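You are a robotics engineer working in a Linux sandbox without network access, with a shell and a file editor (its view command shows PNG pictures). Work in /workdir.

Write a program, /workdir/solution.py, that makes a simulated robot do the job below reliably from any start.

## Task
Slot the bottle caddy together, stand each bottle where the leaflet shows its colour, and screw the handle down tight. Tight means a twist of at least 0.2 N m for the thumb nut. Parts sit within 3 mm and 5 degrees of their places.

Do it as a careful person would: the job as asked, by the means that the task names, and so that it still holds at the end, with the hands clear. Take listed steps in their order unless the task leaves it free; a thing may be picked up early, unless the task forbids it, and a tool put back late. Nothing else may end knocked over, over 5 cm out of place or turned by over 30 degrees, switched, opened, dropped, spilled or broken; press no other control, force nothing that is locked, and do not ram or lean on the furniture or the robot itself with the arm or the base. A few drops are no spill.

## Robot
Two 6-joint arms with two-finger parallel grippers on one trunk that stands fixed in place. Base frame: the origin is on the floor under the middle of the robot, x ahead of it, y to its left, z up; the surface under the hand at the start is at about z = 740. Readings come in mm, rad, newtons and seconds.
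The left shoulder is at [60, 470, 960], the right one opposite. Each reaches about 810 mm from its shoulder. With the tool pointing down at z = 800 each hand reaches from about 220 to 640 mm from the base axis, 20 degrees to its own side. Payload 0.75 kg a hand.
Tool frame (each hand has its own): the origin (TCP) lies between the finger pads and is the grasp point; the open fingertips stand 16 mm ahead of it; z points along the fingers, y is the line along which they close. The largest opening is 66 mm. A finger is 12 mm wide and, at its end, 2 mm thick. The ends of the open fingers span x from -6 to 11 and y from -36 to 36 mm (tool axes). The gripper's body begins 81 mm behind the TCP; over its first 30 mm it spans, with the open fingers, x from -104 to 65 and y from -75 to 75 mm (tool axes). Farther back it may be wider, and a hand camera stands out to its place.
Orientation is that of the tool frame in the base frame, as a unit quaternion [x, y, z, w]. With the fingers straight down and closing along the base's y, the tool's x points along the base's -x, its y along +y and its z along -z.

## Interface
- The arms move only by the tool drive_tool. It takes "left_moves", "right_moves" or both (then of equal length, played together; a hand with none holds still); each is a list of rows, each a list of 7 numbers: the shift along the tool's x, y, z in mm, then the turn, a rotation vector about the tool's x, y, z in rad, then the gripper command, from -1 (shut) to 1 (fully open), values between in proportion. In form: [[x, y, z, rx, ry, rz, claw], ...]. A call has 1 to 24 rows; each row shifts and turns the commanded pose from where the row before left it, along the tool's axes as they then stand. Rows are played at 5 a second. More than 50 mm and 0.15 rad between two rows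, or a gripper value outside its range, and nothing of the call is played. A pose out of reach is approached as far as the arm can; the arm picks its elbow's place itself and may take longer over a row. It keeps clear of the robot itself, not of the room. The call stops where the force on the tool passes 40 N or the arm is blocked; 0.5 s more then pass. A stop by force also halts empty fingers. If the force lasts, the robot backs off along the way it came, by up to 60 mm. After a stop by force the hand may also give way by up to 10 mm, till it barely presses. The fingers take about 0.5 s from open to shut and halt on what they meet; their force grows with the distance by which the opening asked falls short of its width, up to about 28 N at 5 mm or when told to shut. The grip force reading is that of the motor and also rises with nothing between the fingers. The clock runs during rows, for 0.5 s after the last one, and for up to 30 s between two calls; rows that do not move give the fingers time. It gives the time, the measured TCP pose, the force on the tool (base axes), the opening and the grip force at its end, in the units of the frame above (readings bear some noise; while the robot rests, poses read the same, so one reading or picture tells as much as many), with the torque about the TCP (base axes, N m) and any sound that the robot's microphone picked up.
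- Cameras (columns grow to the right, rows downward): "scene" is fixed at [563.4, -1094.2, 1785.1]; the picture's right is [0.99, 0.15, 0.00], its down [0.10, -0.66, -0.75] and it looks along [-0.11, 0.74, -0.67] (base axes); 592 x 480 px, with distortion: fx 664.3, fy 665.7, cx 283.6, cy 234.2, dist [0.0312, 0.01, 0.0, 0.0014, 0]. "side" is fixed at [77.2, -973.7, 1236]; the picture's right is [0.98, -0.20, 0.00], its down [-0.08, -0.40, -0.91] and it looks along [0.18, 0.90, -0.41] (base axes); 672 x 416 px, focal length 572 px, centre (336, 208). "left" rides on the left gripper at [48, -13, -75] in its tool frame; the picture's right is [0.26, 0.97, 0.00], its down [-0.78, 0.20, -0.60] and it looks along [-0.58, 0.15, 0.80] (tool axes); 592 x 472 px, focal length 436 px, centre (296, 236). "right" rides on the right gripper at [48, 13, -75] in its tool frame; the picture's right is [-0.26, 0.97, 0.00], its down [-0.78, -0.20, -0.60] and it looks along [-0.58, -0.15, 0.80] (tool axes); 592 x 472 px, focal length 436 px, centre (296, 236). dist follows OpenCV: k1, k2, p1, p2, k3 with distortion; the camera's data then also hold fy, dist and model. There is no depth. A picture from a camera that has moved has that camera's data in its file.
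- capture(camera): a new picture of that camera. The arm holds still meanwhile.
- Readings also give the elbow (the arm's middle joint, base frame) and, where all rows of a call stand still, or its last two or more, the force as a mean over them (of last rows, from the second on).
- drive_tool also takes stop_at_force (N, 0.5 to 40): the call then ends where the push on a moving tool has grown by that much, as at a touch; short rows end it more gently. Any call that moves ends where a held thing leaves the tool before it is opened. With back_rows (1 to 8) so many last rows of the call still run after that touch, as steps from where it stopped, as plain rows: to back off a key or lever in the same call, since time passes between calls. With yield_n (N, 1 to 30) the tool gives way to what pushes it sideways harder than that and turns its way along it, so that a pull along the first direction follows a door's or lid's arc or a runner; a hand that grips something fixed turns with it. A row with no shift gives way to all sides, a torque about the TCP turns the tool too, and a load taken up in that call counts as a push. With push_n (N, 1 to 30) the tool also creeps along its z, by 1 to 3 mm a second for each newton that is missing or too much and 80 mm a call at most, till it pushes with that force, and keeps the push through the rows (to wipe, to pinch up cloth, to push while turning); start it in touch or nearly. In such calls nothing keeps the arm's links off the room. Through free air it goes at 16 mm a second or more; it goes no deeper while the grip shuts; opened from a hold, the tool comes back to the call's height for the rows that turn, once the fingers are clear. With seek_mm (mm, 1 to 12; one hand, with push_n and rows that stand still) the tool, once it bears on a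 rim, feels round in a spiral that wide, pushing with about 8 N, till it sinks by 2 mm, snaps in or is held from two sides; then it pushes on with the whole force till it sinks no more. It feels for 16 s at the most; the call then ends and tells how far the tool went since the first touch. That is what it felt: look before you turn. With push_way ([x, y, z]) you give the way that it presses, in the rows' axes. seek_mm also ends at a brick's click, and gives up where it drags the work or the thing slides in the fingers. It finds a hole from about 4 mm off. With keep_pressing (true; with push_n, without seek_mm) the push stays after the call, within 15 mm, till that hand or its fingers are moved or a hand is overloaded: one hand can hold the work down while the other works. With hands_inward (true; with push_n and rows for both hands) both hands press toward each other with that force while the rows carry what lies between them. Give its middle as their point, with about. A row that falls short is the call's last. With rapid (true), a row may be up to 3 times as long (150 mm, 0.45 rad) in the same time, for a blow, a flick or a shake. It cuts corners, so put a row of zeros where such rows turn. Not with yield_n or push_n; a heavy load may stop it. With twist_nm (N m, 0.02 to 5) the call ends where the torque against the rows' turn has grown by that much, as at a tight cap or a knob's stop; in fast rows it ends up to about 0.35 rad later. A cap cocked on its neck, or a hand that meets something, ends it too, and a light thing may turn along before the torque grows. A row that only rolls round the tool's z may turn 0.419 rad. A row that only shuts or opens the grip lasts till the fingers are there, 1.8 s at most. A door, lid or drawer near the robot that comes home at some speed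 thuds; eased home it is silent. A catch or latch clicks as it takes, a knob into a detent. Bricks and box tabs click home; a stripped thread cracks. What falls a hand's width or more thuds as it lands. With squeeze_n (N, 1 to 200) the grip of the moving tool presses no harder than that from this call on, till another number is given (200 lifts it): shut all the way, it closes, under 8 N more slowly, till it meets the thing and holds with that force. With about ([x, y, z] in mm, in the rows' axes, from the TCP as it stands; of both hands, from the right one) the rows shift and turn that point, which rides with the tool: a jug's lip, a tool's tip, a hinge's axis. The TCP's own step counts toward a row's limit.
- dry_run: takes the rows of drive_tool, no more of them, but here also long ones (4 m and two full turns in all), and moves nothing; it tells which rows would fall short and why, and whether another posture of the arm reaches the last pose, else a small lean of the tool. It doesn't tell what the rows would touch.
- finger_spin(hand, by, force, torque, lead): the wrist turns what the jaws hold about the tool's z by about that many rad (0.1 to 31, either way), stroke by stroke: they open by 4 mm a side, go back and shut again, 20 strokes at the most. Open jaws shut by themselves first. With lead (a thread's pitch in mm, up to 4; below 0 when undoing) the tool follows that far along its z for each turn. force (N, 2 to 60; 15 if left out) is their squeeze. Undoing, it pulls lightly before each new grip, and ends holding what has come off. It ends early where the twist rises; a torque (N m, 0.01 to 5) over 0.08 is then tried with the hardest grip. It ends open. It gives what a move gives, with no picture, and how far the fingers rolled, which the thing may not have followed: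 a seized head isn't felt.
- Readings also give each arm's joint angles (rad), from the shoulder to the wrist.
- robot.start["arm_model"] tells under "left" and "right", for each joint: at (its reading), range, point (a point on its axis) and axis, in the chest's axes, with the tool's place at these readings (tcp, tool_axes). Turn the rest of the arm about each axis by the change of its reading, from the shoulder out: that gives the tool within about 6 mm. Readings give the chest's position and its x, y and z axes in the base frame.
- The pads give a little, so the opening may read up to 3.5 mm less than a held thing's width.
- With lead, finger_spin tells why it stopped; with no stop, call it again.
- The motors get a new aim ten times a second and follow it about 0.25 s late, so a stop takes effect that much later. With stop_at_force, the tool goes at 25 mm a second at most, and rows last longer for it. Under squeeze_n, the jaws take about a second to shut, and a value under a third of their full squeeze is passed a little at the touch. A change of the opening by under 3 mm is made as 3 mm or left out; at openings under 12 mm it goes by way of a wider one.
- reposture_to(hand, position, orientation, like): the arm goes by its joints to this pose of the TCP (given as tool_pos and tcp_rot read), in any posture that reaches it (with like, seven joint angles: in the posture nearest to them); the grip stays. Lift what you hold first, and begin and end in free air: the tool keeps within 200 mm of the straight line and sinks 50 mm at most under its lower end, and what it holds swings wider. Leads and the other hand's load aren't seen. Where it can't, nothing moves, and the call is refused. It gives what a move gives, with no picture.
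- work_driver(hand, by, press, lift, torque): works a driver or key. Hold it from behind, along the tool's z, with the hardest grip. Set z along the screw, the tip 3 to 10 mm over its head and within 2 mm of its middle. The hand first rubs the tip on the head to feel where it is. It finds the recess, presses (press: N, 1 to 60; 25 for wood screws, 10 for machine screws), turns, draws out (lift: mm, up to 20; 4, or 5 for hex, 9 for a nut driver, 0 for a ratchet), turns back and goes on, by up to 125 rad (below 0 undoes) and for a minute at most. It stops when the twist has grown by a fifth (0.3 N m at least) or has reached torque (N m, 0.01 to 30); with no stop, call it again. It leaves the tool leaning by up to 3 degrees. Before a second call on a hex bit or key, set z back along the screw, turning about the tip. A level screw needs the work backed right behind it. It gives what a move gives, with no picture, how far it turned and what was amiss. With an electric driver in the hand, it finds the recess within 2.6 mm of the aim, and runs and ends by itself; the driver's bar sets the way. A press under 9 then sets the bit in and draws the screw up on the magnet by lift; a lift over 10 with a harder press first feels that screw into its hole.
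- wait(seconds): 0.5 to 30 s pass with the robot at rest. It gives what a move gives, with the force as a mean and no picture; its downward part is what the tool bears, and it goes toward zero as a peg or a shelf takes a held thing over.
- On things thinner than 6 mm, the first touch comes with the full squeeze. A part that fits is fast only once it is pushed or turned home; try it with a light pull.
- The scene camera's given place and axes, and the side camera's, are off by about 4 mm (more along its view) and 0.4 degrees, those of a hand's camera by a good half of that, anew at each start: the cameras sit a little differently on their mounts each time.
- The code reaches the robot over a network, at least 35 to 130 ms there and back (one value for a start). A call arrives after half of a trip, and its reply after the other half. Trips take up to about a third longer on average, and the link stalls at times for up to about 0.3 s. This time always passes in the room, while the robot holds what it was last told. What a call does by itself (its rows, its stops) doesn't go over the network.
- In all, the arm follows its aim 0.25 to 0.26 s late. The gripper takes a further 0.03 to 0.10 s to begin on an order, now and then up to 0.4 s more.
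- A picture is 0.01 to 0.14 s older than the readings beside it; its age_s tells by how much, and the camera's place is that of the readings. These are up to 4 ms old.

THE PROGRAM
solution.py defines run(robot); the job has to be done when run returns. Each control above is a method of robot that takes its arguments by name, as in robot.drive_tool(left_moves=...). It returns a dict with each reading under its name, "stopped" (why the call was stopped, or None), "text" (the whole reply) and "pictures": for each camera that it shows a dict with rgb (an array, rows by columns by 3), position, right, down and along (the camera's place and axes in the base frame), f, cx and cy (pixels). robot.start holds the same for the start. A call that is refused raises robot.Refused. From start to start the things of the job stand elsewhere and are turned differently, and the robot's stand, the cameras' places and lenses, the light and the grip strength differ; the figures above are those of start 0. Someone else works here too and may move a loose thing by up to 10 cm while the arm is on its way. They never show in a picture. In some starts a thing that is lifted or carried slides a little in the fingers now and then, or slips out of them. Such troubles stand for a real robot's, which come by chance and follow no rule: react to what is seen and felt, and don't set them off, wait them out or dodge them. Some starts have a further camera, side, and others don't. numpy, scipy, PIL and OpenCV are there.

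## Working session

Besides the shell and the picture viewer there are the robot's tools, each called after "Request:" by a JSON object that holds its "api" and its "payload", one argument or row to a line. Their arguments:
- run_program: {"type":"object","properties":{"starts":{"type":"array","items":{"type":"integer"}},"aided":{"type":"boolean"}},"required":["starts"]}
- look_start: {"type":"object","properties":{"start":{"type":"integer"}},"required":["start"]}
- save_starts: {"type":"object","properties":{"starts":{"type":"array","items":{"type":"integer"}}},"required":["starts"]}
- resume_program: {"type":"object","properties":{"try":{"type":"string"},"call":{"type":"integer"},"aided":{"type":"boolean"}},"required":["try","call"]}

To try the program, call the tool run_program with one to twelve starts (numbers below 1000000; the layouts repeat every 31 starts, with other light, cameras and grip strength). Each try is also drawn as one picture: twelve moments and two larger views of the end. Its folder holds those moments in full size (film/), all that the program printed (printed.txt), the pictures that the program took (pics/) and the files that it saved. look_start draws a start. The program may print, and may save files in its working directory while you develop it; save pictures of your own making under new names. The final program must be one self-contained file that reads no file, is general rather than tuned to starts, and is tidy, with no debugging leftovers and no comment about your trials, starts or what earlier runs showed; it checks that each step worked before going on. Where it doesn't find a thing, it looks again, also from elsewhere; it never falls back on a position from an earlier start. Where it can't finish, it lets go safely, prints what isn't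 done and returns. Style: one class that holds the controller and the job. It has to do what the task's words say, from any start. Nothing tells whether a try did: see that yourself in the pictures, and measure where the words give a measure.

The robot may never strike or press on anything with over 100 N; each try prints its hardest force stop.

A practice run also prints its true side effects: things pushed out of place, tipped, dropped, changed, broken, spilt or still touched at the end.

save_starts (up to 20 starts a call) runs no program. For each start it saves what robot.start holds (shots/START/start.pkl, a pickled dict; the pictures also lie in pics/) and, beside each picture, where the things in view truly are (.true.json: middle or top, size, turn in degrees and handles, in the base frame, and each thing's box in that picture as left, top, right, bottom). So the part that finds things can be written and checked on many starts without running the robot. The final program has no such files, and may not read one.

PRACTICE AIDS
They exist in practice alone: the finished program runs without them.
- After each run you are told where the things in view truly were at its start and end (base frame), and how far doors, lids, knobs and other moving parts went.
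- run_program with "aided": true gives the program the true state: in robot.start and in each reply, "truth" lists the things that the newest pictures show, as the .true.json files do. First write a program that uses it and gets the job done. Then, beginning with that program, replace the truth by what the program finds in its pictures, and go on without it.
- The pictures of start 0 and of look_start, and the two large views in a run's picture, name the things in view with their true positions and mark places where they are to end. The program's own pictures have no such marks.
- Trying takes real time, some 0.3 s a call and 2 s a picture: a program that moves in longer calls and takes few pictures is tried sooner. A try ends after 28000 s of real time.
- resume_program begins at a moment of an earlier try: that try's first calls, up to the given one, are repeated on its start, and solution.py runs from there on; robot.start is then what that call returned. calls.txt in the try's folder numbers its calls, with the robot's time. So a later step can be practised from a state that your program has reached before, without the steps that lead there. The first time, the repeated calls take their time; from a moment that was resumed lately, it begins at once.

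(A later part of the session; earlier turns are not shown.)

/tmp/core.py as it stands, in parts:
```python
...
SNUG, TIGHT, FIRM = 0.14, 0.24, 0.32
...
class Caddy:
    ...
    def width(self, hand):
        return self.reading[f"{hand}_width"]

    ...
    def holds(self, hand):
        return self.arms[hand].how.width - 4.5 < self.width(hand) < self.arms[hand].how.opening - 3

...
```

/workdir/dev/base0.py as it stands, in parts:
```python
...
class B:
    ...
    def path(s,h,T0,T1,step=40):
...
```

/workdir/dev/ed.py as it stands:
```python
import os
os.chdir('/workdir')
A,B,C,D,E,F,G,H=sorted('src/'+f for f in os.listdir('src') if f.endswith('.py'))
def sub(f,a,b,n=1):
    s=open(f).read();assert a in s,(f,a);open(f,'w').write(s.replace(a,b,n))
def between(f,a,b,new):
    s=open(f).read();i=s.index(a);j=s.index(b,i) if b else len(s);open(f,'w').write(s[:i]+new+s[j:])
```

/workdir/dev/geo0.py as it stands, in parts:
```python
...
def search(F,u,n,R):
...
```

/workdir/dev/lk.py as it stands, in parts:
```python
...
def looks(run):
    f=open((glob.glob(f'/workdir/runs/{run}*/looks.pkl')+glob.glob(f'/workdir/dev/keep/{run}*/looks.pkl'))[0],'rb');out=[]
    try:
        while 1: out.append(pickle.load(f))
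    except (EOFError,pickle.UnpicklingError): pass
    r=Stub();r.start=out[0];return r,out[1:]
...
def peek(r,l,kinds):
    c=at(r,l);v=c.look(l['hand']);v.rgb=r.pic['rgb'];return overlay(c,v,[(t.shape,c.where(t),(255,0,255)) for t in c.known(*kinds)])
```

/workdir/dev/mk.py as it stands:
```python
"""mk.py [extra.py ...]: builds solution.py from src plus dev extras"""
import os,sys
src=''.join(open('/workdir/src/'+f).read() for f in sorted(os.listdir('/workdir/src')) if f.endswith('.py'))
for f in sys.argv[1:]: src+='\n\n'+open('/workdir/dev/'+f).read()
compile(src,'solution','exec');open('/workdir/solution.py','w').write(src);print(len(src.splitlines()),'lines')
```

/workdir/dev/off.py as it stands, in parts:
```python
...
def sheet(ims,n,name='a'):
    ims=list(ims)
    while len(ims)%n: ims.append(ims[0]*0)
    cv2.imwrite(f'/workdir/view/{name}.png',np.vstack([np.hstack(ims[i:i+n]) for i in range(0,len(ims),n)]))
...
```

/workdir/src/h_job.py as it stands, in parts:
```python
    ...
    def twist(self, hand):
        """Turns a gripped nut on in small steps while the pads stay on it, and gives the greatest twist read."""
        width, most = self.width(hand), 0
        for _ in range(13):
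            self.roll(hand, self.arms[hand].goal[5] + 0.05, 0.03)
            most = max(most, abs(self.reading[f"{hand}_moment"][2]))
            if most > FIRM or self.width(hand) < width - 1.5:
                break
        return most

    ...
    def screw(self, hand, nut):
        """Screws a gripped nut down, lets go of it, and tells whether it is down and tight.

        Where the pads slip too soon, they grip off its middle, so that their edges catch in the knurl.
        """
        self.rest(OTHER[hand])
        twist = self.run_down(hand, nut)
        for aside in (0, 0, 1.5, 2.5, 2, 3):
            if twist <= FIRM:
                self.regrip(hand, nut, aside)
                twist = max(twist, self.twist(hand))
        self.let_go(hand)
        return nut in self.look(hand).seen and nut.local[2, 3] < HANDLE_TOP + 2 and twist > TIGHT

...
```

```bash
cd /workdir && grep -v "drive_\|look#\|misfit" runs/051_start320/log.txt | cut -c1-150 | head -70; tail -22 runs/051_start320/log.txt | cut -c1-220; grep -h -o "twists.*" runs/0[345]*/printed.txt | tr '\n' ' ' | sed 's/twists//g'
```

```text
[573]     repost l 0  t933 [709.3 289.6 786.3] F [ 2.7 -0.2 -1.4] Mz -0.03 g 0.0 w 59.4  
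[574]     repost r 0  t934 [ 250.9 -448.2 1101.1] F [2.3 0.6 1.7] Mz -0.02 g 0.0 w 48.0  
[574] SURVEY
[605] FIND handle[724.4 291.9 740. ] 
[605] find -> True
[605] FIND nut[ 380.6 -517.9  739.8] 
[605] find -> True
[605] FIND nut[ 441.2 -440.8  740.1] 
[605] find -> True
[605] RETRIEVE handle[717.  286.2 755.7]
[607] TAKE_HOLD left handle[720.1 287.  754.1]  
[614] take_hold -> True
[616] BRING left handle[620. 420. 740.]
[616] HAND_OVER left handle[620. 420. 740.]
[622] TAKE_HOLD right handle[ 338.9   -5.6 1074.4]  
[627] take_hold -> True
[631] hand_over -> right
[631] HAND_OVER right handle[620. 420. 740.]
[638] TAKE_HOLD left handle[ 423.6  -10.  1068.4]  
[644] take_hold -> True
[648] hand_over -> left
[648] DELIVER left handle[620. 420. 740.]
[659] deliver -> True
[659] bring -> True
[659] FILL handle[ 387.7 -107.7  905.3]
[659] PICK handle96 left lean28 cost7 at[619.8 417.8]
[659] TAKE_HOLD left handle[619.8 417.8 740. ] 
[663] take_hold -> True
[665] pick -> True
[665] DELIVER left handle[ 387.6 -107.8  905.4]
[684] deliver -> True
[684] FILL nut[ 465.3 -186.8  925.8]
[684] PICK nut138 right lean0 cost3 at[ 560.9 -459.9]
[684] TAKE_HOLD right nut[ 560.9 -459.9  739.9] 
[690] take_hold -> True
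[692] pick -> True
[692] DELIVER right nut[ 465.4 -186.8  925.7]
[710] SCREW right nut[ 465.2 -186.3  925.8]
[762]     repost r 0  t1290 [ 464.1 -181.1  935.9] F [-0.6 -0.2 -1.2] Mz -0.02 g 18.9 w 24.6  
[768] TWIST right
[780] twist -> 0.32
[786] TWIST right
[799] twist -> 0.27
[805] TWIST right
[818] twist -> 0.28
[824] TWIST right
[837] twist -> 0.27
[843] TWIST right
[854] twist -> 0.23
[860] TWIST right
[873] twist -> 0.29
[879] TWIST right
[890] twist -> 0.19
[893] screw -> True
[893] deliver -> True
[893] FILL nut[308.3 -30.2 925.7]
[893] PICK nut144 right lean0 cost3 at[ 461.4 -559.9]
[893] TAKE_HOLD right nut[ 461.4 -559.9  740. ] 
[898] take_hold -> True
[900] pick -> True
[900] DELIVER right nut[308.2 -30.2 925.7]
[910] deliver RAISED the nut slipped out of the right hand
[910] fill RAISED the nut slipped out of the right hand
[895]     drive_ r 17  t1467 [ 455.9 -553.4  816.1] F [0.7 0.2 2. ] Mz 0.03 g 0.2 w 47.7  
[896]   look#69 r nut67/91 | moved []
[897]     drive_ r 9  t1469 [ 454.2 -552.7  756.9] F [-3.   0.9  3.2] Mz -0.02 g 0.0 w 47.7  
[898]     drive_ r 2  t1471 [ 454.9 -552.7  756.6] F [-3.8  0.8  4.2] Mz 0.0 g 19.7 w 21.9  
[898] take_hold -> True
[899]     drive_ r 7  t1473 [ 454.5 -553.9  794.7] F [ 2.3  0.2 -2.2] Mz 0.01 g 19.8 w 21.9  
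[900]   look#70 r nut85/93 | moved ['nut[1.5 0.1 0.2 0.1 0.4 0. ]']
[900] pick -> True
[900] DELIVER right nut[308.2 -30.2 925.7]
[901]     drive_ r 20  t1478 [ 422.5 -199.6 1006. ] F [ 0.6 -0.1 -2.3] Mz -0.01 g 20.1 w 21.9  
[902]     drive_ r 12  t1480 [313.9 -23.7 967.2] F [-3.1 -4.7 -1.1] Mz 0.01 g 20.0 w 21.9  
[903]     drive_ l 14  t1484 [ 151.5   74.7 1146.7] F [-0.9  3.2 -1.6] Mz -0.02 g 0.1 w 66.0  
[904]     drive_ l 5  t1486 [ 161.3   36.  1103.3] F [-0.9  0.6  0.8] Mz 0.06 g 0.0 w 66.0  
[905]   look#71 l fra76/88 han83/89 sta83/89 sid64/85 !cro77/29 cro69/79 cid66/83 bit61/79 gin64/55 bit66/60 gin64/80 nut74/82 | moved ['nut[ 0.5  0.1 -0.4  0.  -0.8  0. ]']
[906]   look#72 r nut78/85 fra72/88 han85/84 sta69/84 gin54/55 | moved ['nut[-0.2 -0.3 -0.1 -0.1  0.3 -0. ]']
[907]     drive_ r 7  t1489 [314.  -24.8 947.2] F [ 3.2  4.9 -0.3] Mz 0.0 g 19.5 w 21.9  
[908]   look#73 l fra76/89 han84/85 sta84/87 sid66/85 !cro76/29 cro70/79 cid67/84 bit60/79 gin73/51 bit70/60 gin61/77 nut78/84 | moved ['nut[-0.1  0.   0.1  0.  -0.5  0. ]']
[909]   look#74 r nut78/86 fra71/88 han88/87 sta69/60 gin56/51 | moved ['nut[0.2 0.1 0.2 0.  0.3 0. ]']
[909]   misfit nut h193 [5.2 1.3] tilt 0.5
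[910]     drive_ r 6  t1492 [314.6 -27.6 942. ] F [1.8 2.5 0.3] Mz -0.01 g 20.0 w 21.3  
[910] deliver RAISED the nut slipped out of the right hand
[910] fill RAISED the nut slipped out of the right hand
 []  [0.38, 0.46]  [0.31, 0.29, 0.31, 0.32, 0.31, 0.27, 0.27, 0.27, 0.29, 0.34]  [0.34, 0.31, 0.33]  [0.3, 0.29, 0.34, 0.34]  [0.35]  []  [0.34, 0.34]  [0.33, 0.34]  [0.36, 0.22, 0.34]  [0.31, 0.29, 0.37, 0.28, 0.36]  [0.37, 0.48]  [0.35, 0.06, 0.25, 0.28, 0.35]  [0.32, 0.3, 0.27, 0.27, 0.23, 0.29, 0.27, 0.3, 0.26, 0.27, 0.16, 0.3, 0.31, 0.22]  [0.36, 0.36]  [0.38, 0.06, 0.37]  [0.33, 0.29, 0.36]  [0.37, 0.28, 0.27, 0.35]  [0.34, 0.36]  [0.31, 0.34, 0.37]  [0.32, 0.35, 0.34]  [0.36, 0.37]  []  []  [0.38, 0.31, 0.36]  [0.33, 0.05, 0.35]  [0.37, 0.37]  [0.35, 0.34]  [0.27, 0.25, 0.33, 0.28, 0.25, 0.32, 0.17, 0.3, 0.28, 0.2]  [0.34, 0.08, 0.06, 0.33]  [0.36, 0.33]  [0.4, 0.37]  []  [0.3, 0.36, 0.24, 0.32, 0.3, 0.26, 0.26, 0.28, 0.22]  [0.33, 0.33]  [0.32, 0.33, 0.33]  [0.31, 0.34, 0.29, 0.33]  [0.33, 0.34]  [0.39, 0.06, 0.35]  [0.38, 0.34]  [0.38, 0.04, 0.3, 0.38]  [0.38, 0.25, 0.32, 0.31, 0.26, 0.24, 0.28, 0.24]  [0.34, 0.25, 0.36]  [0.33, 0.4]  [0.34]  [0.25, 0.3, 0.29, 0.19, 0.18, 0.24, 0.18, 0.28, 0.27, 0.26, 0.29, 0.24, 0.26, 0.23]  [0.33, 0.34]  [0.34, 0.27, 0.38]  []  []  []  []  []  []  []  []  []  []  []  []  []  []  []  []  []  []  []  []  []  []  []  []  []  [0.33, 0.38]  []  [0.32, 0.27, 0.28, 0.27, 0.23, 0.29, 0.19] 
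```

```bash
cd /workdir && sed -n 323,326p src/d_filter.py && python - <<'EOF'
import re,glob,numpy as np,collections
W=collections.defaultdict(list);ends=[];fails=[]
for d in sorted(glob.glob('runs/0[345]*/log.txt')):
    if d[5:8]<'033': continue
    cur=None;last={}
    for line in open(d):
        m=re.search(r'TAKE_HOLD (\w)\w+ ([a-z]+)',line)
        if m: hand,kind=m[1],m[2];cur=None;shut=None
        m=re.search(r'drive_ (\w) .* g ([\d.-]+) w ([\d.-]+)',line)
        if m:
            last[m[1]]=float(m[3])
            if float(m[2])>8: shut=float(m[3])
            if cur is not None and m[1]==hand and float(m[2])>8: cur.append(float(m[3]))
        if 'take_hold -> True' in line: cur=[last[hand]];W[kind].append(cur)
        if 'take_hold -> False' in line: fails.append((d[5:17],kind,shut))
        if re.search('SCREW|CENTRE|deliver ->',line): cur=None
        if 'slipped' in line and cur is not None: ends.append((d[5:17],kind,cur[-3:]));cur.pop();cur=None
for k,v in W.items():
    lo=np.array([min(x) for x in v if x]);print(k,len(lo),np.sort(lo)[:8],np.median(lo),lo.max())
print([e for e in ends if e[2][-1]>0.5]);print(fails)
EOF
grep -h -B3 "RAISED the .* slipped" runs/03[3-9]*/log.txt runs/040*/log.txt | grep drive_ | grep -o "w [0-9.-]*" | tr '\n' ' '; for k in nut handle cider; do echo; echo $k; grep -h -A12 "PICK $k" runs/03[3-9]*/log.txt runs/040*/log.txt | grep -B2 "pick -> True" | grep -o " w [0-9.]*" | awk '{print $2}' | sort -n | head -14 | tr '\n' ' '; done
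```

```text
    def width(self, hand):
        return self.reading[f"{hand}_width"]

    @staticmethod
ginger 11 [26.9 27.  27.  27.  27.1 27.3 27.3 27.3] 27.3 27.6
middle 42 [4.8 4.8 4.8 4.8 4.8 4.9 4.9 4.9] 4.9 61.0
frame 34 [11.6 11.7 11.7 11.7 11.7 11.7 11.7 11.7] 11.8 11.8
nut 14 [21.9 24.2 24.2 24.3 24.3 24.3 24.4 24.6] 24.5 25.0
side 67 [4.8 4.8 4.8 4.8 4.8 4.8 4.8 4.9] 4.9 61.2
cross 54 [4.7 4.7 4.7 4.7 4.7 4.7 4.8 4.8] 4.85 61.0
handle 21 [14.  14.1 14.3 23.  23.  23.  23.  23. ] 23.0 23.4
cider 6 [26.9 27.  27.1 27.2 27.3 27.4] 27.15 27.4
bitter 4 [26.9 27.1 27.3 27.3] 27.200000000000003 27.3
[('051_start320', 'nut', [21.9, 21.9, 21.3])]
[('045_start205', 'middle', 0.0), ('045_start205', 'middle', None), ('045_start205', 'middle', None), ('045_start205', 'middle', 0.0), ('045_start205', 'middle', None), ('045_start205', 'middle', None), ('045_start205', 'middle', None), ('045_start205', 'middle', None), ('045_start205', 'middle', None), ('045_start205', 'middle', None), ('045_start205', 'middle', 0.0), ('045_start205', 'middle', None), ('045_start208', 'middle', None), ('045_start215', 'side', None), ('046_start200', 'cross', 0.0), ('046_start200', 'cross', 0.0), ('046_start200', 'cross', 0.0), ('046_start200', 'cross', 0.0), ('046_start200', 'cross', 0.0), ('046_start200', 'cross', None), ('046_start200', 'cross', 0.0), ('046_start200', 'cross', None), ('046_start200', 'cross', 0.0), ('046_start200', 'cross', None), ('046_start200', 'cross', None), ('046_start200', 'cross', None), ('046_start200', 'cross', None), ('046_start200', 'cross', None), ('046_start200', 'cross', 0.0), ('050_start317', 'nut', 0.0), ('050_start317', 'nut', None)]
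w 27.0 w 0.0 w 7 w  w 0.0 w 5 w  w 0.0 w 5 w  w 24.6 w 0.0 w 7 w  w 23.0 w 0.0 w 5 w  w 0.0 w 5 w  w 0.0 w 9 w  w 5.1 w 0.0 w 7 w  w 27.4 w 0.0 w 7 w  w 0.0 w 6 w  w 27.1 w 0.0 w 7 w  w 0.0 w 5 w  w 24.8 w 0.0 w 5 w  w 27.1 w 0.0 w 6 w  w 23.1 w 0.0 w 7 w  w 0.0 w 8 w  w 5.0 w 0.0 w 9 w  w 0.0 w 6 w  w 27.0 w 0.0 w 7 w  w 0.0 w 7 w  w 24.5 w 0.0 w 5 w  w 27.2 w 0.0 w 6 w  w 0.0 w 9 w  w 0.0 w 6 w  w 27.3 w 0.0 w 6 w  
nut
24.1 24.1 24.1 24.1 24.1 24.1 24.1 24.2 24.2 24.2 24.2 24.2 24.2 24.2 
handle
22.9 23.0 23.0 23.0 23.0 23.0 23.0 23.0 23.0 23.0 23.0 23.0 23.0 23.0 
cider
26.9 26.9 26.9 26.9 26.9 26.9 26.9 26.9 27.0 27.0 27.0 27.0 27.0 27.0 
```

```bash
cd /workdir/dev && cat > /tmp/v.py <<'EOF'
from lk import *
r,L=looks('051_start320')
sheet([cv2.resize(peek(r,L[i],['nut']),None,fx=.9,fy=.9) for i in (69,70,74)],3)
EOF
./py /tmp/v.py; grep -n "holds(" ../src/*.py; grep -B12 -A3 "take_hold -> False" ../runs/050_start317/log.txt | cut -c1-200
```

```text
../src/h_job.py:41:            if self.holds(hand):
../src/h_job.py:58:    def holds(self, hand):
../src/h_job.py:99:        if arm.held and not self.holds(hand):
[66] park -> True
[66] PARK nut[276.1 109.9 740. ]  
[66] PICK nut144 left lean15 cost1 at[276.1 109.9]
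[66] TAKE_HOLD left nut[276.1 109.9 740. ] 
[67]     drive_ r 14  t147 [ 252.4 -453.3 1104.4] F [ 2.1 -0.4  1.3] Mz 0.02 g 0.1 w 48.5  
[68]     drive_ l 2  t148 [ 246.5  443.8 1102.2] F [ 2.2 -0.4  1.4] Mz 0.04 g 0.0 w 48.0  
[69]     drive_ l 16  t152 [272.8  96.1 810.5] F [-0.9  3.7  1. ] Mz 0.02 g 0.0 w 48.0  
[70]   look#24 l nut67/85 | moved []
[71]     drive_ l 9  t155 [273.4 109.6 757.3] F [0.  0.1 1.4] Mz 0.04 g 0.1 w 48.0  
[72]     drive_ l 2  t156 [271.7 108.9 756.9] F [-2.1  0.2  5.4] Mz -0.03 g 25.6 w 0.0  
[73]     drive_ l 2  t158 [278.  111.  757.1] F [2.  0.3 4.5] Mz 0.05 g 0.0 w 48.0  
[74]     drive_ l 7  t160 [275.3 113.2 789.6] F [ 1.   0.  -1.7] Mz 0.01 g 0.0 w 48.5  
[74] take_hold -> False
[74] pick -> False
[74] PICK nut144 left lean15 cost1 at[275.9 109.4]
[74] TAKE_HOLD left nut[275.9 109.4 740.1] 
[75]     drive_ l 7  t162 [282.9  96.5 813.8] F [-1.6  2.6  0.1] Mz -0.04 g 0.1 w 48.5  
[76]   look#25 l fra89/60 !nut0/3 | moved []
[77]     drive_ l 2  t164 [282.9  96.5 813.8] F [-1.4  2.   1.5] Mz -0.03 g 0.1 w 66.0  
[78]     drive_ l 10  t167 [ 236.2  287.8 1009.9] F [ 2.3 -1.3  0.5] Mz 0.02 g 0.1 w 66.0  
[79] FIND nut[275.9 109.7 740.1] 
[79] find -> True
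[79] take_hold -> False
[79] pick -> False
[79] PICK nut144 left lean0 cost0 at[299.4  22.1]
[79] TAKE_HOLD left nut[299.4  22.1 740.2] 
```

View /workdir/view/a.png

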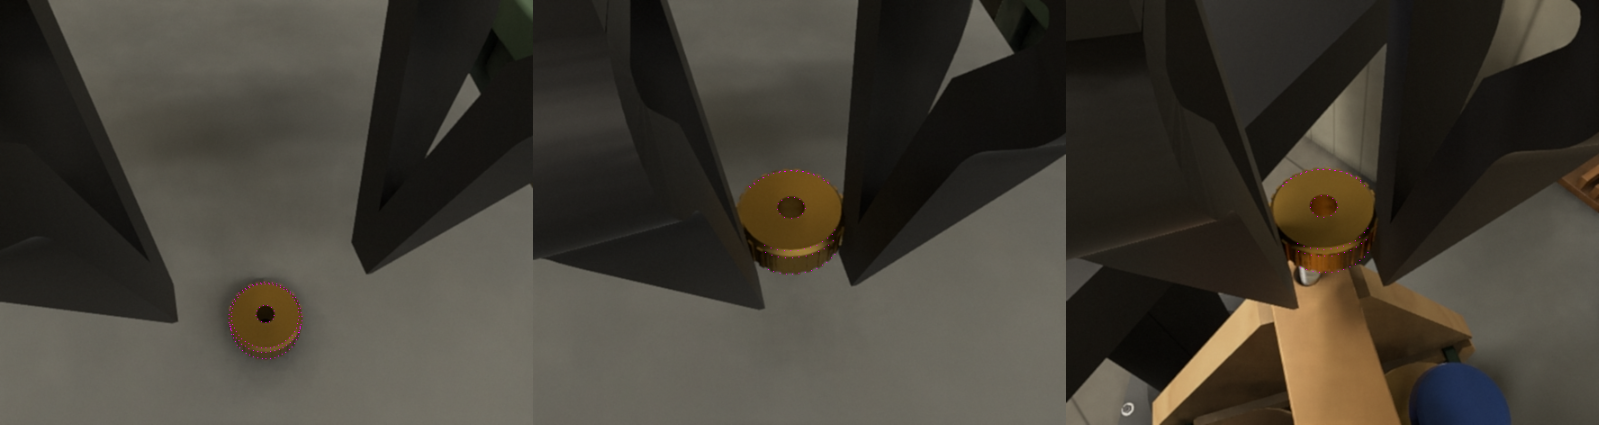

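```bash
cd /workdir && cat > /tmp/e.py <<'EOF'
from ed import *
sub(H,'''    def holds(self, hand):
        return self.arms[hand].how.width - 4.5 < self.width(hand) < self.arms[hand].how.opening - 3
''','''    def holds(self, hand, give=3.3):
        """Whether the opening fits the thing that is being handled, with the pads giving by so much at most."""
        return self.arms[hand].how.width - give < self.width(hand) < self.arms[hand].how.opening - 3
''')
sub(H,'if arm.held and not self.holds(hand):','if arm.held and not self.holds(hand, 2 + 0.3 * arm.how.width):')
sub(H,'most > FIRM','most >= FIRM')
sub(H,'twist <= FIRM','twist < FIRM')
EOF
cd dev && ./py /tmp/e.py; cd ..; grep -n "capture" runs/049_start321/calls.txt | tail -45 | awk '{printf "%s ", $2}'; echo;  python - <<'EOF'
import cv2, numpy as np, glob, os
fs=sorted(glob.glob('runs/049_start321/pics/*.png'),key=lambda f:int(os.path.basename(f).split('_')[0]))[-70:]
ims=[]
for f in fs:
    im=cv2.rotate(cv2.imread(f),cv2.ROTATE_180); im=cv2.resize(im,None,fx=.28,fy=.28); cv2.putText(im,os.path.basename(f)[:6],(5,14),0,.45,(0,255,255),1); ims.append(im)
cv2.imwrite('view/a.png',np.vstack([np.hstack(ims[i:i+10]) for i in range(0,len(ims),10)]))
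EOF
```

```text
1260.9 1274.0 1285.0 1297.4 1308.6 1314.9 1327.0 1327.6 1329.9 1330.5 1333.1 1333.8 1336.2 1336.8 1339.2 1339.8 1342.4 1343.0 1345.1 1345.7 1358.6 1390.3 1403.3 1416.5 1430.0 1443.1 1455.9 1469.1 1481.9 1484.4 1487.3 1489.8 1495.3 1499.6 1502.6 1506.8 1509.5 1512.0 1514.9 1521.7 1525.8 1528.5 1538.6 1548.2 1564.4 
```

View /workdir/view/a.png

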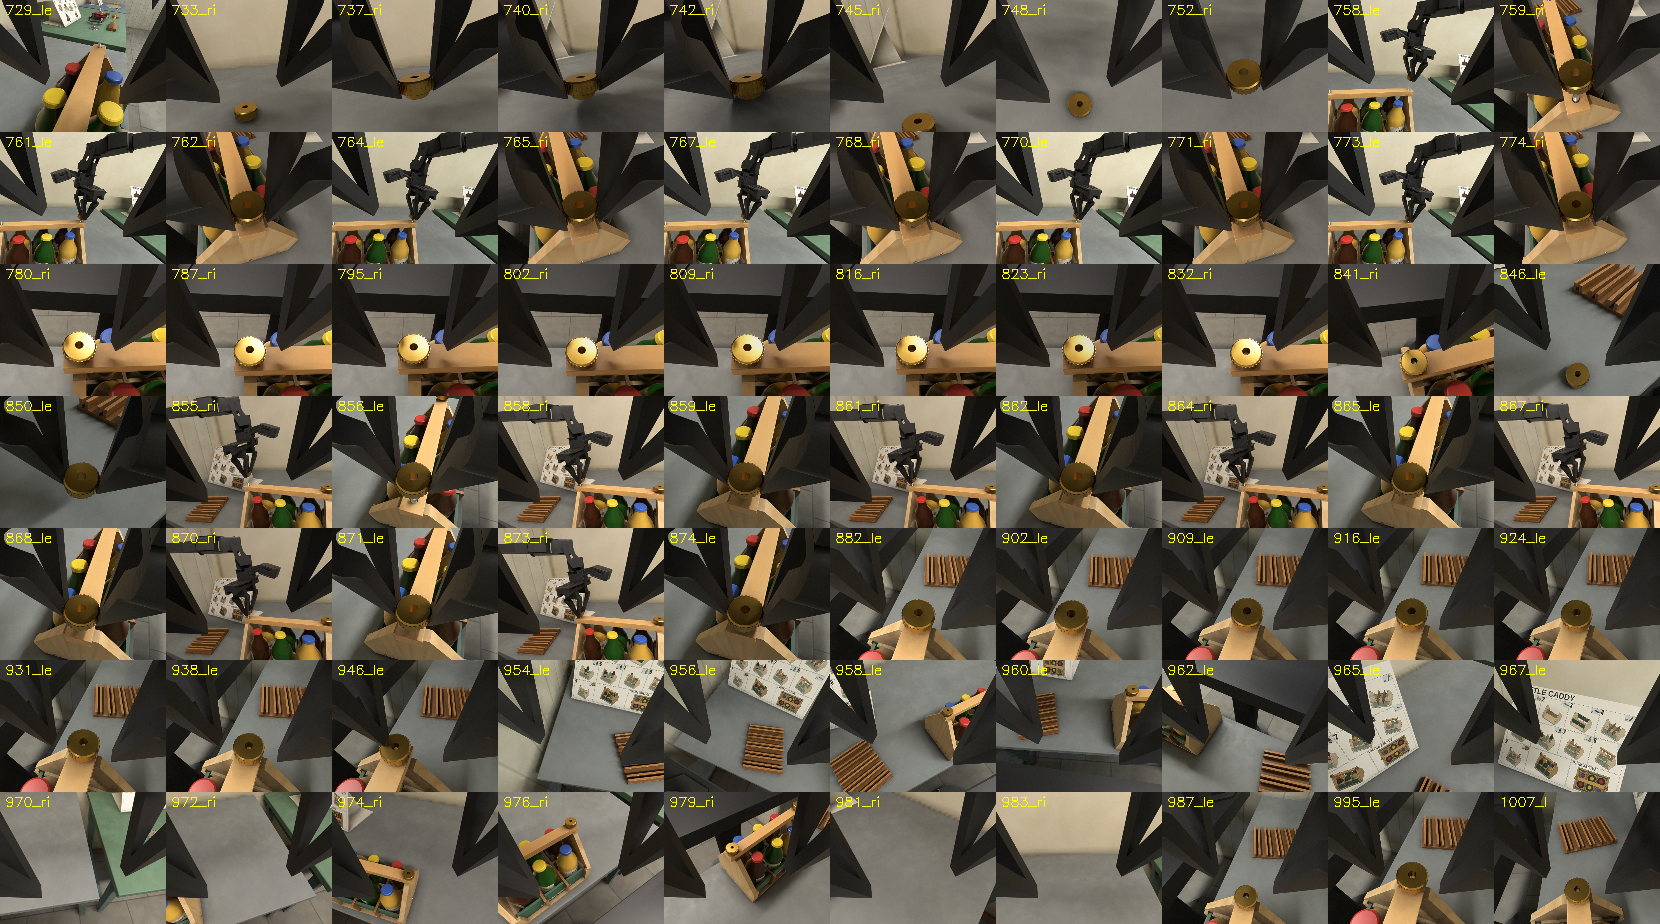

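```bash
cd /workdir && python dev/mk.py && md5sum solution.py && wc -l solution.py && awk 'length>120' solution.py | wc -l && (ls /tmp/unused.py && python /tmp/unused.py); rm -rf dev/src_bak8; cp -r src dev/src_bak8; cp solution.py dev/solution_v8.py; python -c "import ast;ast.parse(open('solution.py').read())"; grep -n "open(\|pickle\|truth\|imwrite\|savez" solution.py | head
```

```text
2514 lines
7a44c5c6607e451ccd66c42842a054ca  solution.py
2514 solution.py
0
/tmp/unused.py
unused local handling opening
unused local handling pinch
unused local handling relay
unused local handling shifts
unused local handling width
unused local handling depth
unused local handling entry
unused local handling weight
unused local handling axial
unused local handling back
unused local handling stops
unused local handling leans
unused local handling lift
unused func run
unused func __init__
attrs never read set()
Counter({115: 46, 120: 8})
```

Request:
{"api": "run_program", "payload": {
  "starts": [324,325,326,327,328,329,330,351]
}}

```text
start 324: the program ran to its end; ended at 1453 s after 921 calls; force stops 0; side effects: none; picture: runs/052_start324/film.png
truly, at the start (base frame, mm): caddy frame middle [459.0, 141.0, 834.0], turned 4.0 degrees; side board middle [308.0, 347.0, 779.0], turned -94.0 degrees; side board middle [346.0, 345.0, 779.0], turned -94.0 degrees; middle board middle [384.0, 342.0, 779.0], turned -94.0 degrees; cross board middle [422.0, 340.0, 779.0], turned -94.0 degrees; cross board middle [460.0, 337.0, 779.0], turned -94.0 degrees; bitter stubby bottle middle [579.0, -349.0, 812.0], turned -8.0 degrees; bitter stubby bottle middle [591.0, -37.0, 812.0], turned 159.0 degrees; cider stubby bottle middle [425.0, -251.0, 812.0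], turned 35.0 degrees; cider stubby bottle middle [357.0, -349.0, 812.0], turned -173.0 degrees; ginger stubby bottle middle [460.0, -63.0, 812.0], turned 38.0 degrees; ginger stubby bottle middle [692.0, -213.0, 812.0], turned -17.0 degrees; handle bar middle [610.0, 394.0, 747.0], turned 106.0 degrees; thumb nut middle [478.0, -146.0, 747.0], turned -6.0 degrees; thumb nut middle [333.0, -47.0, 747.0], turned 8.0 degrees; board stand middle [384.0, 342.0, 751.0], turned -94.0 degrees
truly, at the end (base frame, mm): caddy frame middle [363.0, -43.0, 834.0], turned 99.0 degrees; side board middle [431.0, -33.0, 783.0], turned 99.0 degrees; side board middle [295.0, -53.0, 783.0], turned -81.0 degrees; middle board middle [362.0, -43.0, 783.0], turned 99.0 degrees; cross board middle [368.0, -77.0, 783.0], turned 9.0 degrees; cross board middle [358.0, -10.0, 783.0], turned 9.0 degrees; bitter stubby bottle middle [408.0, -105.0, 824.0], turned 61.0 degrees; bitter stubby bottle middle [320.0, 19.0, 824.0], turned -162.0 degrees; cider stubby bottle middle [397.0, -37.0, 824.0], turned 59.0 degrees; cider stubby bottle middle [330.0, -48.0, 824.0], turned -134.0 degrees; ginger stubby bottle middle [387.0, 29.0, 824.0], turned 107.0 degrees; ginger stubby bottle middle [339.0, -116.0, 824.0], turned -69.0 degrees; handle bar middle [363.0, -44.0, 912.0], turned 99.0 degrees; thumb nut middle [346.0, 67.0, 927.0], turned -32.0 degrees; thumb nut middle [380.0, -153.0, 927.0], turned -75.0 degrees; board stand middle [382.0, 342.0, 751.0], turned -94.0 degrees
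The caddy is assembled, filled and screwed tight.

start 325: the program ran to its end; ended at 1321 s after 781 calls; force stops 0; side effects: none; picture: runs/052_start325/film.png
truly, at the start (base frame, mm): caddy frame middle [601.0, 55.0, 834.0], turned -74.0 degrees; side board middle [427.0, 384.0, 779.0], turned -93.0 degrees; side board middle [465.0, 382.0, 779.0], turned -93.0 degrees; middle board middle [503.0, 380.0, 779.0], turned -93.0 degrees; cross board middle [541.0, 378.0, 779.0], turned -93.0 degrees; cross board middle [579.0, 377.0, 779.0], turned -93.0 degrees; bitter stubby bottle middle [370.0, -207.0, 812.0], turned 23.0 degrees; bitter stubby bottle middle [571.0, -439.0, 812.0], turned 86.0 degrees; cider stubby bottle middle [472.0, -326.0, 812.0], turned 44.0 degrees; cider stubby bottle middle [678.0, -153.0, 812.0], turned 150.0 degrees; ginger stubby bottle middle [526.0, -133.0, 812.0], turned 49.0 degrees; ginger stubby bottle middle [574.0, -310.0, 812.0], turned 11.0 degrees; handle bar middle [671.0, 330.0, 747.0], turned -88.0 degrees; thumb nut middle [448.0, -5.0, 747.0], turned -115.0 degrees; thumb nut middle [573.0, 239.0, 747.0], turned -15.0 degrees; board stand middle [503.0, 380.0, 751.0], turned -93.0 degrees
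truly, at the end (base frame, mm): caddy frame middle [384.0, -58.0, 834.0], turned -89.0 degrees; side board middle [451.0, -57.0, 783.0], turned -89.0 degrees; side board middle [315.0, -60.0, 783.0], turned -89.0 degrees; middle board middle [383.0, -59.0, 783.0], turned -89.0 degrees; cross board middle [384.0, -93.0, 783.0], turned 1.0 degrees; cross board middle [383.0, -25.0, 783.0], turned 1.0 degrees; bitter stubby bottle middle [347.0, 10.0, 824.0], turned 101.0 degrees; bitter stubby bottle middle [420.0, -126.0, 824.0], turned 162.0 degrees; cider stubby bottle middle [418.0, -59.0, 824.0], turned 76.0 degrees; cider stubby bottle middle [350.0, -60.0, 824.0], turned 168.0 degrees; ginger stubby bottle middle [352.0, -127.0, 824.0], turned 5.0 degrees; ginger stubby bottle middle [416.0, 11.0, 824.0], turned 71.0 degrees; handle bar middle [384.0, -59.0, 912.0], turned -89.0 degrees; thumb nut middle [386.0, -169.0, 927.0], turned -88.0 degrees; thumb nut middle [381.0, 53.0, 927.0], turned -108.0 degrees; board stand middle [499.0, 380.0, 751.0], turned -93.0 degrees
The caddy is assembled, filled and screwed tight.

start 326: the program ran to its end; ended at 1334 s after 846 calls; force stops 0; side effects: none; picture: runs/052_start326/film.png
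truly, at the start (base frame, mm): caddy frame middle [468.0, -35.0, 834.0], turned 76.0 degrees; side board middle [339.0, 297.0, 779.0], turned -112.0 degrees; side board middle [375.0, 283.0, 779.0], turned -112.0 degrees; middle board middle [410.0, 269.0, 779.0], turned -112.0 degrees; cross board middle [445.0, 255.0, 779.0], turned -112.0 degrees; cross board middle [481.0, 241.0, 779.0], turned -112.0 degrees; bitter stubby bottle middle [284.0, -415.0, 812.0], turned 66.0 degrees; bitter stubby bottle middle [542.0, -332.0, 812.0], turned 61.0 degrees; cider stubby bottle middle [302.0, -520.0, 812.0], turned 156.0 degrees; cider stubby bottle middle [529.0, -238.0, 812.0], turned 161.0 degrees; ginger stubby bottle middle [383.0, -238.0, 812.0], turned 13.0 degrees; ginger stubby bottle middle [281.0, -178.0, 812.0], turned -73.0 degrees; handle bar middle [551.0, 230.0, 747.0], turned -102.0 degrees; thumb nut middle [249.0, -57.0, 747.0], turned -67.0 degrees; thumb nut middle [363.0, 97.0, 747.0], turned 160.0 degrees; board stand middle [410.0, 269.0, 751.0], turned -112.0 degrees
truly, at the end (base frame, mm): caddy frame middle [309.0, -85.0, 834.0], turned 98.0 degrees; side board middle [376.0, -77.0, 783.0], turned -82.0 degrees; side board middle [241.0, -95.0, 783.0], turned -82.0 degrees; middle board middle [308.0, -86.0, 783.0], turned -82.0 degrees; cross board middle [313.0, -120.0, 783.0], turned 8.0 degrees; cross board middle [304.0, -52.0, 783.0], turned 8.0 degrees; bitter stubby bottle middle [352.0, -149.0, 824.0], turned 149.0 degrees; bitter stubby bottle middle [266.0, -22.0, 824.0], turned 159.0 degrees; cider stubby bottle middle [343.0, -80.0, 824.0], turned -136.0 degrees; cider stubby bottle middle [274.0, -90.0, 824.0], turned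 169.0 degrees; ginger stubby bottle middle [333.0, -14.0, 824.0], turned 82.0 degrees; ginger stubby bottle middle [285.0, -158.0, 824.0], turned -110.0 degrees; handle bar middle [308.0, -87.0, 912.0], turned -82.0 degrees; thumb nut middle [324.0, -195.0, 927.0], turned -170.0 degrees; thumb nut middle [294.0, 24.0, 927.0], turned -142.0 degrees; board stand middle [407.0, 271.0, 751.0], turned -111.0 degrees
The caddy is assembled, filled and screwed tight.

start 327: the program ran to its end; ended at 1430 s after 925 calls; force stops 0; side effects: none; picture: runs/052_start327/film.png
truly, at the start (base frame, mm): caddy frame middle [514.0, 61.0, 834.0], turned 108.0 degrees; side board middle [232.0, 291.0, 779.0], turned -72.0 degrees; side board middle [269.0, 303.0, 779.0], turned -72.0 degrees; middle board middle [305.0, 315.0, 779.0], turned -72.0 degrees; cross board middle [341.0, 327.0, 779.0], turned -72.0 degrees; cross board middle [377.0, 339.0, 779.0], turned -72.0 degrees; bitter stubby bottle middle [400.0, -347.0, 812.0], turned -62.0 degrees; bitter stubby bottle middle [403.0, -167.0, 812.0], turned 152.0 degrees; cider stubby bottle middle [277.0, -65.0, 812.0], turned -8.0 degrees; cider stubby bottle middle [540.0, -128.0, 812.0], turned 8.0 degrees; ginger stubby bottle middle [310.0, 36.0, 812.0], turned -180.0 degrees; ginger stubby bottle middle [356.0, -497.0, 812.0], turned -149.0 degrees; handle bar middle [498.0, 417.0, 747.0], turned -85.0 degrees; thumb nut middle [310.0, 131.0, 747.0], turned 52.0 degrees; thumb nut middle [368.0, -39.0, 747.0], turned 49.0 degrees; board stand middle [305.0, 315.0, 751.0], turned -72.0 degrees
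truly, at the end (base frame, mm): caddy frame middle [316.0, -44.0, 834.0], turned 102.0 degrees; side board middle [250.0, -57.0, 783.0], turned -78.0 degrees; side board middle [383.0, -29.0, 783.0], turned -78.0 degrees; middle board middle [317.0, -43.0, 783.0], turned -78.0 degrees; cross board middle [324.0, -77.0, 783.0], turned 12.0 degrees; cross board middle [310.0, -9.0, 783.0], turned 12.0 degrees; bitter stubby bottle middle [364.0, -103.0, 824.0], turned 25.0 degrees; bitter stubby bottle middle [269.0, 16.0, 824.0], turned -120.0 degrees; cider stubby bottle middle [350.0, -37.0, 824.0], turned 35.0 degrees; cider stubby bottle middle [284.0, -50.0, 824.0], turned 4.0 degrees; ginger stubby bottle middle [335.0, 30.0, 824.0], turned 147.0 degrees; ginger stubby bottle middle [296.0, -116.0, 824.0], turned 177.0 degrees; handle bar middle [316.0, -44.0, 912.0], turned 102.0 degrees; thumb nut middle [293.0, 65.0, 927.0], turned -46.0 degrees; thumb nut middle [339.0, -152.0, 927.0], turned 84.0 degrees; board stand middle [307.0, 316.0, 751.0], turned -73.0 degrees
The caddy is assembled, filled and screwed tight.

start 328: the program ran to its end; ended at 1645 s after 1049 calls; force stops 0; side effects: none; picture: runs/052_start328/film.png
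truly, at the start (base frame, mm): caddy frame middle [522.0, -112.0, 834.0], turned 42.0 degrees; side board middle [419.0, 234.0, 779.0], turned -88.0 degrees; side board middle [457.0, 235.0, 779.0], turned -88.0 degrees; middle board middle [495.0, 236.0, 779.0], turned -88.0 degrees; cross board middle [533.0, 238.0, 779.0], turned -88.0 degrees; cross board middle [571.0, 239.0, 779.0], turned -88.0 degrees; bitter stubby bottle middle [255.0, -361.0, 812.0], turned -132.0 degrees; bitter stubby bottle middle [583.0, -324.0, 812.0], turned 92.0 degrees; cider stubby bottle middle [362.0, -351.0, 812.0], turned 92.0 degrees; cider stubby bottle middle [326.0, -543.0, 812.0], turned 22.0 degrees; ginger stubby bottle middle [297.0, -239.0, 812.0], turned -57.0 degrees; ginger stubby bottle middle [487.0, -365.0, 812.0], turned -32.0 degrees; handle bar middle [623.0, 170.0, 747.0], turned -100.0 degrees; thumb nut middle [365.0, -10.0, 747.0], turned 106.0 degrees; thumb nut middle [500.0, 87.0, 747.0], turned -131.0 degrees; board stand middle [495.0, 236.0, 751.0], turned -88.0 degrees
truly, at the end (base frame, mm): caddy frame middle [385.0, -126.0, 834.0], turned -38.0 degrees; side board middle [428.0, -73.0, 783.0], turned -38.0 degrees; side board middle [343.0, -180.0, 783.0], turned -38.0 degrees; middle board middle [385.0, -127.0, 783.0], turned -38.0 degrees; cross board middle [412.0, -148.0, 783.0], turned -129.0 degrees; cross board middle [359.0, -106.0, 783.0], turned -128.0 degrees; bitter stubby bottle middle [309.0, -110.0, 824.0], turned -4.0 degrees; bitter stubby bottle middle [459.0, -141.0, 824.0], turned 69.0 degrees; cider stubby bottle middle [364.0, -153.0, 824.0], turned 143.0 degrees; cider stubby bottle middle [406.0, -100.0, 824.0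], turned 89.0 degrees; ginger stubby bottle middle [354.0, -56.0, 824.0], turned -43.0 degrees; ginger stubby bottle middle [417.0, -194.0, 824.0], turned -24.0 degrees; handle bar middle [386.0, -127.0, 912.0], turned -38.0 degrees; thumb nut middle [472.0, -195.0, 927.0], turned 62.0 degrees; thumb nut middle [298.0, -58.0, 927.0], turned 6.0 degrees
The caddy is assembled, filled and screwed tight.

start 329: the program ran to its end; ended at 1402 s after 928 calls; force stops 0; side effects: none; picture: runs/052_start329/film.png
truly, at the start (base frame, mm): caddy frame middle [443.0, 38.0, 834.0], turned -92.0 degrees; side board middle [340.0, 308.0, 779.0], turned -93.0 degrees; side board middle [378.0, 305.0, 779.0], turned -93.0 degrees; middle board middle [416.0, 303.0, 779.0], turned -93.0 degrees; cross board middle [454.0, 301.0, 779.0], turned -93.0 degrees; cross board middle [492.0, 299.0, 779.0], turned -93.0 degrees; bitter stubby bottle middle [427.0, -288.0, 812.0], turned 116.0 degrees; bitter stubby bottle middle [526.0, -374.0, 812.0], turned -87.0 degrees; cider stubby bottle middle [443.0, -455.0, 812.0], turned -17.0 degrees; cider stubby bottle middle [405.0, -147.0, 812.0], turned -108.0 degrees; ginger stubby bottle middle [574.0, -184.0, 812.0], turned -48.0 degrees; ginger stubby bottle middle [287.0, -137.0, 812.0], turned 43.0 degrees; handle bar middle [597.0, 251.0, 747.0], turned 84.0 degrees; thumb nut middle [273.0, 292.0, 747.0], turned -62.0 degrees; thumb nut middle [289.0, 76.0, 747.0], turned -18.0 degrees; board stand middle [416.0, 303.0, 751.0], turned -93.0 degrees
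truly, at the end (base frame, mm): caddy frame middle [314.0, -83.0, 834.0], turned -81.0 degrees; side board middle [247.0, -93.0, 783.0], turned -81.0 degrees; side board middle [382.0, -72.0, 783.0], turned -81.0 degrees; middle board middle [314.0, -83.0, 783.0], turned -81.0 degrees; cross board middle [310.0, -49.0, 783.0], turned 9.0 degrees; cross board middle [320.0, -116.0, 783.0], turned 9.0 degrees; bitter stubby bottle middle [270.0, -20.0, 824.0], turned -144.0 degrees; bitter stubby bottle middle [358.0, -143.0, 824.0], turned -3.0 degrees; cider stubby bottle middle [350.0, -77.0, 824.0], turned 34.0 degrees; cider stubby bottle middle [281.0, -87.0, 824.0], turned -83.0 degrees; ginger stubby bottle middle [338.0, -10.0, 824.0], turned 20.0 degrees; ginger stubby bottle middle [291.0, -154.0, 824.0], turned 7.0 degrees; handle bar middle [315.0, -83.0, 912.0], turned 99.0 degrees; thumb nut middle [332.0, -192.0, 927.0], turned 13.0 degrees; thumb nut middle [297.0, 27.0, 927.0], turned -103.0 degrees; board stand middle [415.0, 304.0, 751.0], turned -93.0 degrees
The caddy is assembled, filled and screwed tight.

start 330: the program ran to its end; ended at 1168 s after 718 calls; force stops 0; side effects: none; picture: runs/052_start330/film.png
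truly, at the start (base frame, mm): caddy frame middle [431.0, -19.0, 834.0], turned 155.0 degrees; side board middle [311.0, 311.0, 779.0], turned -98.0 degrees; side board middle [349.0, 306.0, 779.0], turned -98.0 degrees; middle board middle [386.0, 300.0, 779.0], turned -98.0 degrees; cross board middle [424.0, 295.0, 779.0], turned -98.0 degrees; cross board middle [462.0, 290.0, 779.0], turned -98.0 degrees; bitter stubby bottle middle [656.0, -183.0, 812.0], turned -34.0 degrees; bitter stubby bottle middle [508.0, -264.0, 812.0], turned -146.0 degrees; cider stubby bottle middle [353.0, -437.0, 812.0], turned 174.0 degrees; cider stubby bottle middle [362.0, -344.0, 812.0], turned 86.0 degrees; ginger stubby bottle middle [363.0, -221.0, 812.0], turned 52.0 degrees; ginger stubby bottle middle [559.0, -437.0, 812.0], turned -80.0 degrees; handle bar middle [626.0, 276.0, 747.0], turned 123.0 degrees; thumb nut middle [560.0, 142.0, 747.0], turned -69.0 degrees; thumb nut middle [377.0, 166.0, 747.0], turned 75.0 degrees; board stand middle [386.0, 300.0, 751.0], turned -98.0 degrees
truly, at the end (base frame, mm): caddy frame middle [343.0, -71.0, 834.0], turned 88.0 degrees; side board middle [411.0, -73.0, 783.0], turned -92.0 degrees; side board middle [274.0, -68.0, 783.0], turned -92.0 degrees; middle board middle [343.0, -71.0, 783.0], turned -92.0 degrees; cross board middle [342.0, -105.0, 783.0], turned -2.0 degrees; cross board middle [344.0, -37.0, 783.0], turned -2.0 degrees; bitter stubby bottle middle [312.0, -1.0, 824.0], turned 24.0 degrees; bitter stubby bottle middle [374.0, -140.0, 824.0], turned -72.0 degrees; cider stubby bottle middle [376.0, -71.0, 824.0], turned -138.0 degrees; cider stubby bottle middle [309.0, -69.0, 824.0], turned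 96.0 degrees; ginger stubby bottle middle [307.0, -137.0, 824.0], turned 4.0 degrees; ginger stubby bottle middle [379.0, -3.0, 824.0], turned -20.0 degrees; handle bar middle [342.0, -72.0, 912.0], turned 88.0 degrees; thumb nut middle [339.0, -182.0, 927.0], turned -87.0 degrees; thumb nut middle [346.0, 40.0, 927.0], turned -22.0 degrees; board stand middle [387.0, 300.0, 751.0], turned -98.0 degrees
The caddy is assembled, filled and screwed tight.

start 351: the program ran to its end; ended at 1141 s after 632 calls; force stops 0; side effects: none; picture: runs/052_start351/film.png
truly, at the start (base frame, mm): caddy frame middle [544.0, -16.0, 834.0], turned -166.0 degrees; side board middle [420.0, 315.0, 779.0], turned -116.0 degrees; side board middle [454.0, 298.0, 779.0], turned -116.0 degrees; middle board middle [488.0, 282.0, 779.0], turned -116.0 degrees; cross board middle [523.0, 265.0, 779.0], turned -116.0 degrees; cross board middle [557.0, 248.0, 779.0], turned -116.0 degrees; bitter stubby bottle middle [606.0, -218.0, 812.0], turned 76.0 degrees; bitter stubby bottle middle [304.0, -318.0, 812.0], turned 34.0 degrees; cider stubby bottle middle [308.0, -421.0, 812.0], turned 54.0 degrees; cider stubby bottle middle [564.0, -321.0, 812.0], turned -147.0 degrees; ginger stubby bottle middle [351.0, 96.0, 812.0], turned -43.0 degrees; ginger stubby bottle middle [340.0, -209.0, 812.0], turned -133.0 degrees; handle bar middle [715.0, 300.0, 747.0], turned 88.0 degrees; thumb nut middle [489.0, -181.0, 747.0], turned 78.0 degrees; thumb nut middle [412.0, -155.0, 747.0], turned 175.0 degrees; board stand middle [488.0, 282.0, 751.0], turned -116.0 degrees
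truly, at the end (base frame, mm): caddy frame middle [358.0, -44.0, 834.0], turned -100.0 degrees; side board middle [292.0, -33.0, 783.0], turned 80.0 degrees; side board middle [426.0, -55.0, 783.0], turned 80.0 degrees; middle board middle [359.0, -44.0, 783.0], turned 80.0 degrees; cross board middle [364.0, -10.0, 783.0], turned -9.0 degrees; cross board middle [353.0, -78.0, 783.0], turned 170.0 degrees; bitter stubby bottle middle [380.0, -116.0, 824.0], turned 97.0 degrees; bitter stubby bottle middle [217.0, -216.0, 767.0], turned 28.0 degrees; cider stubby bottle middle [325.0, -38.0, 824.0], turned 58.0 degrees; cider stubby bottle middle [393.0, -50.0, 824.0], turned -113.0 degrees; ginger stubby bottle middle [571.0, 466.0, 812.0], turned -13.0 degrees; ginger stubby bottle middle [379.0, -259.0, 812.0], turned -136.0 degrees; handle bar middle [715.0, 300.0, 747.0], turned 88.0 degrees; thumb nut middle [518.0, -435.0, 747.0], turned -12.0 degrees; thumb nut middle [420.0, -375.0, 747.0], turned 131.0 degrees
Trouble: the ginger slipped out of the right hand
Trouble: the bitter slipped out of the right hand
Trouble: no hand can take the bitter to its place
Trouble: no hand can take the bitter to its place
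Trouble: no hand can take the bitter to its place
Trouble: no hand can take the bitter to its place
Trouble: no hand can take the bitter to its place
Not in place: bitter, ginger, ginger, handle, nut, nut.
```

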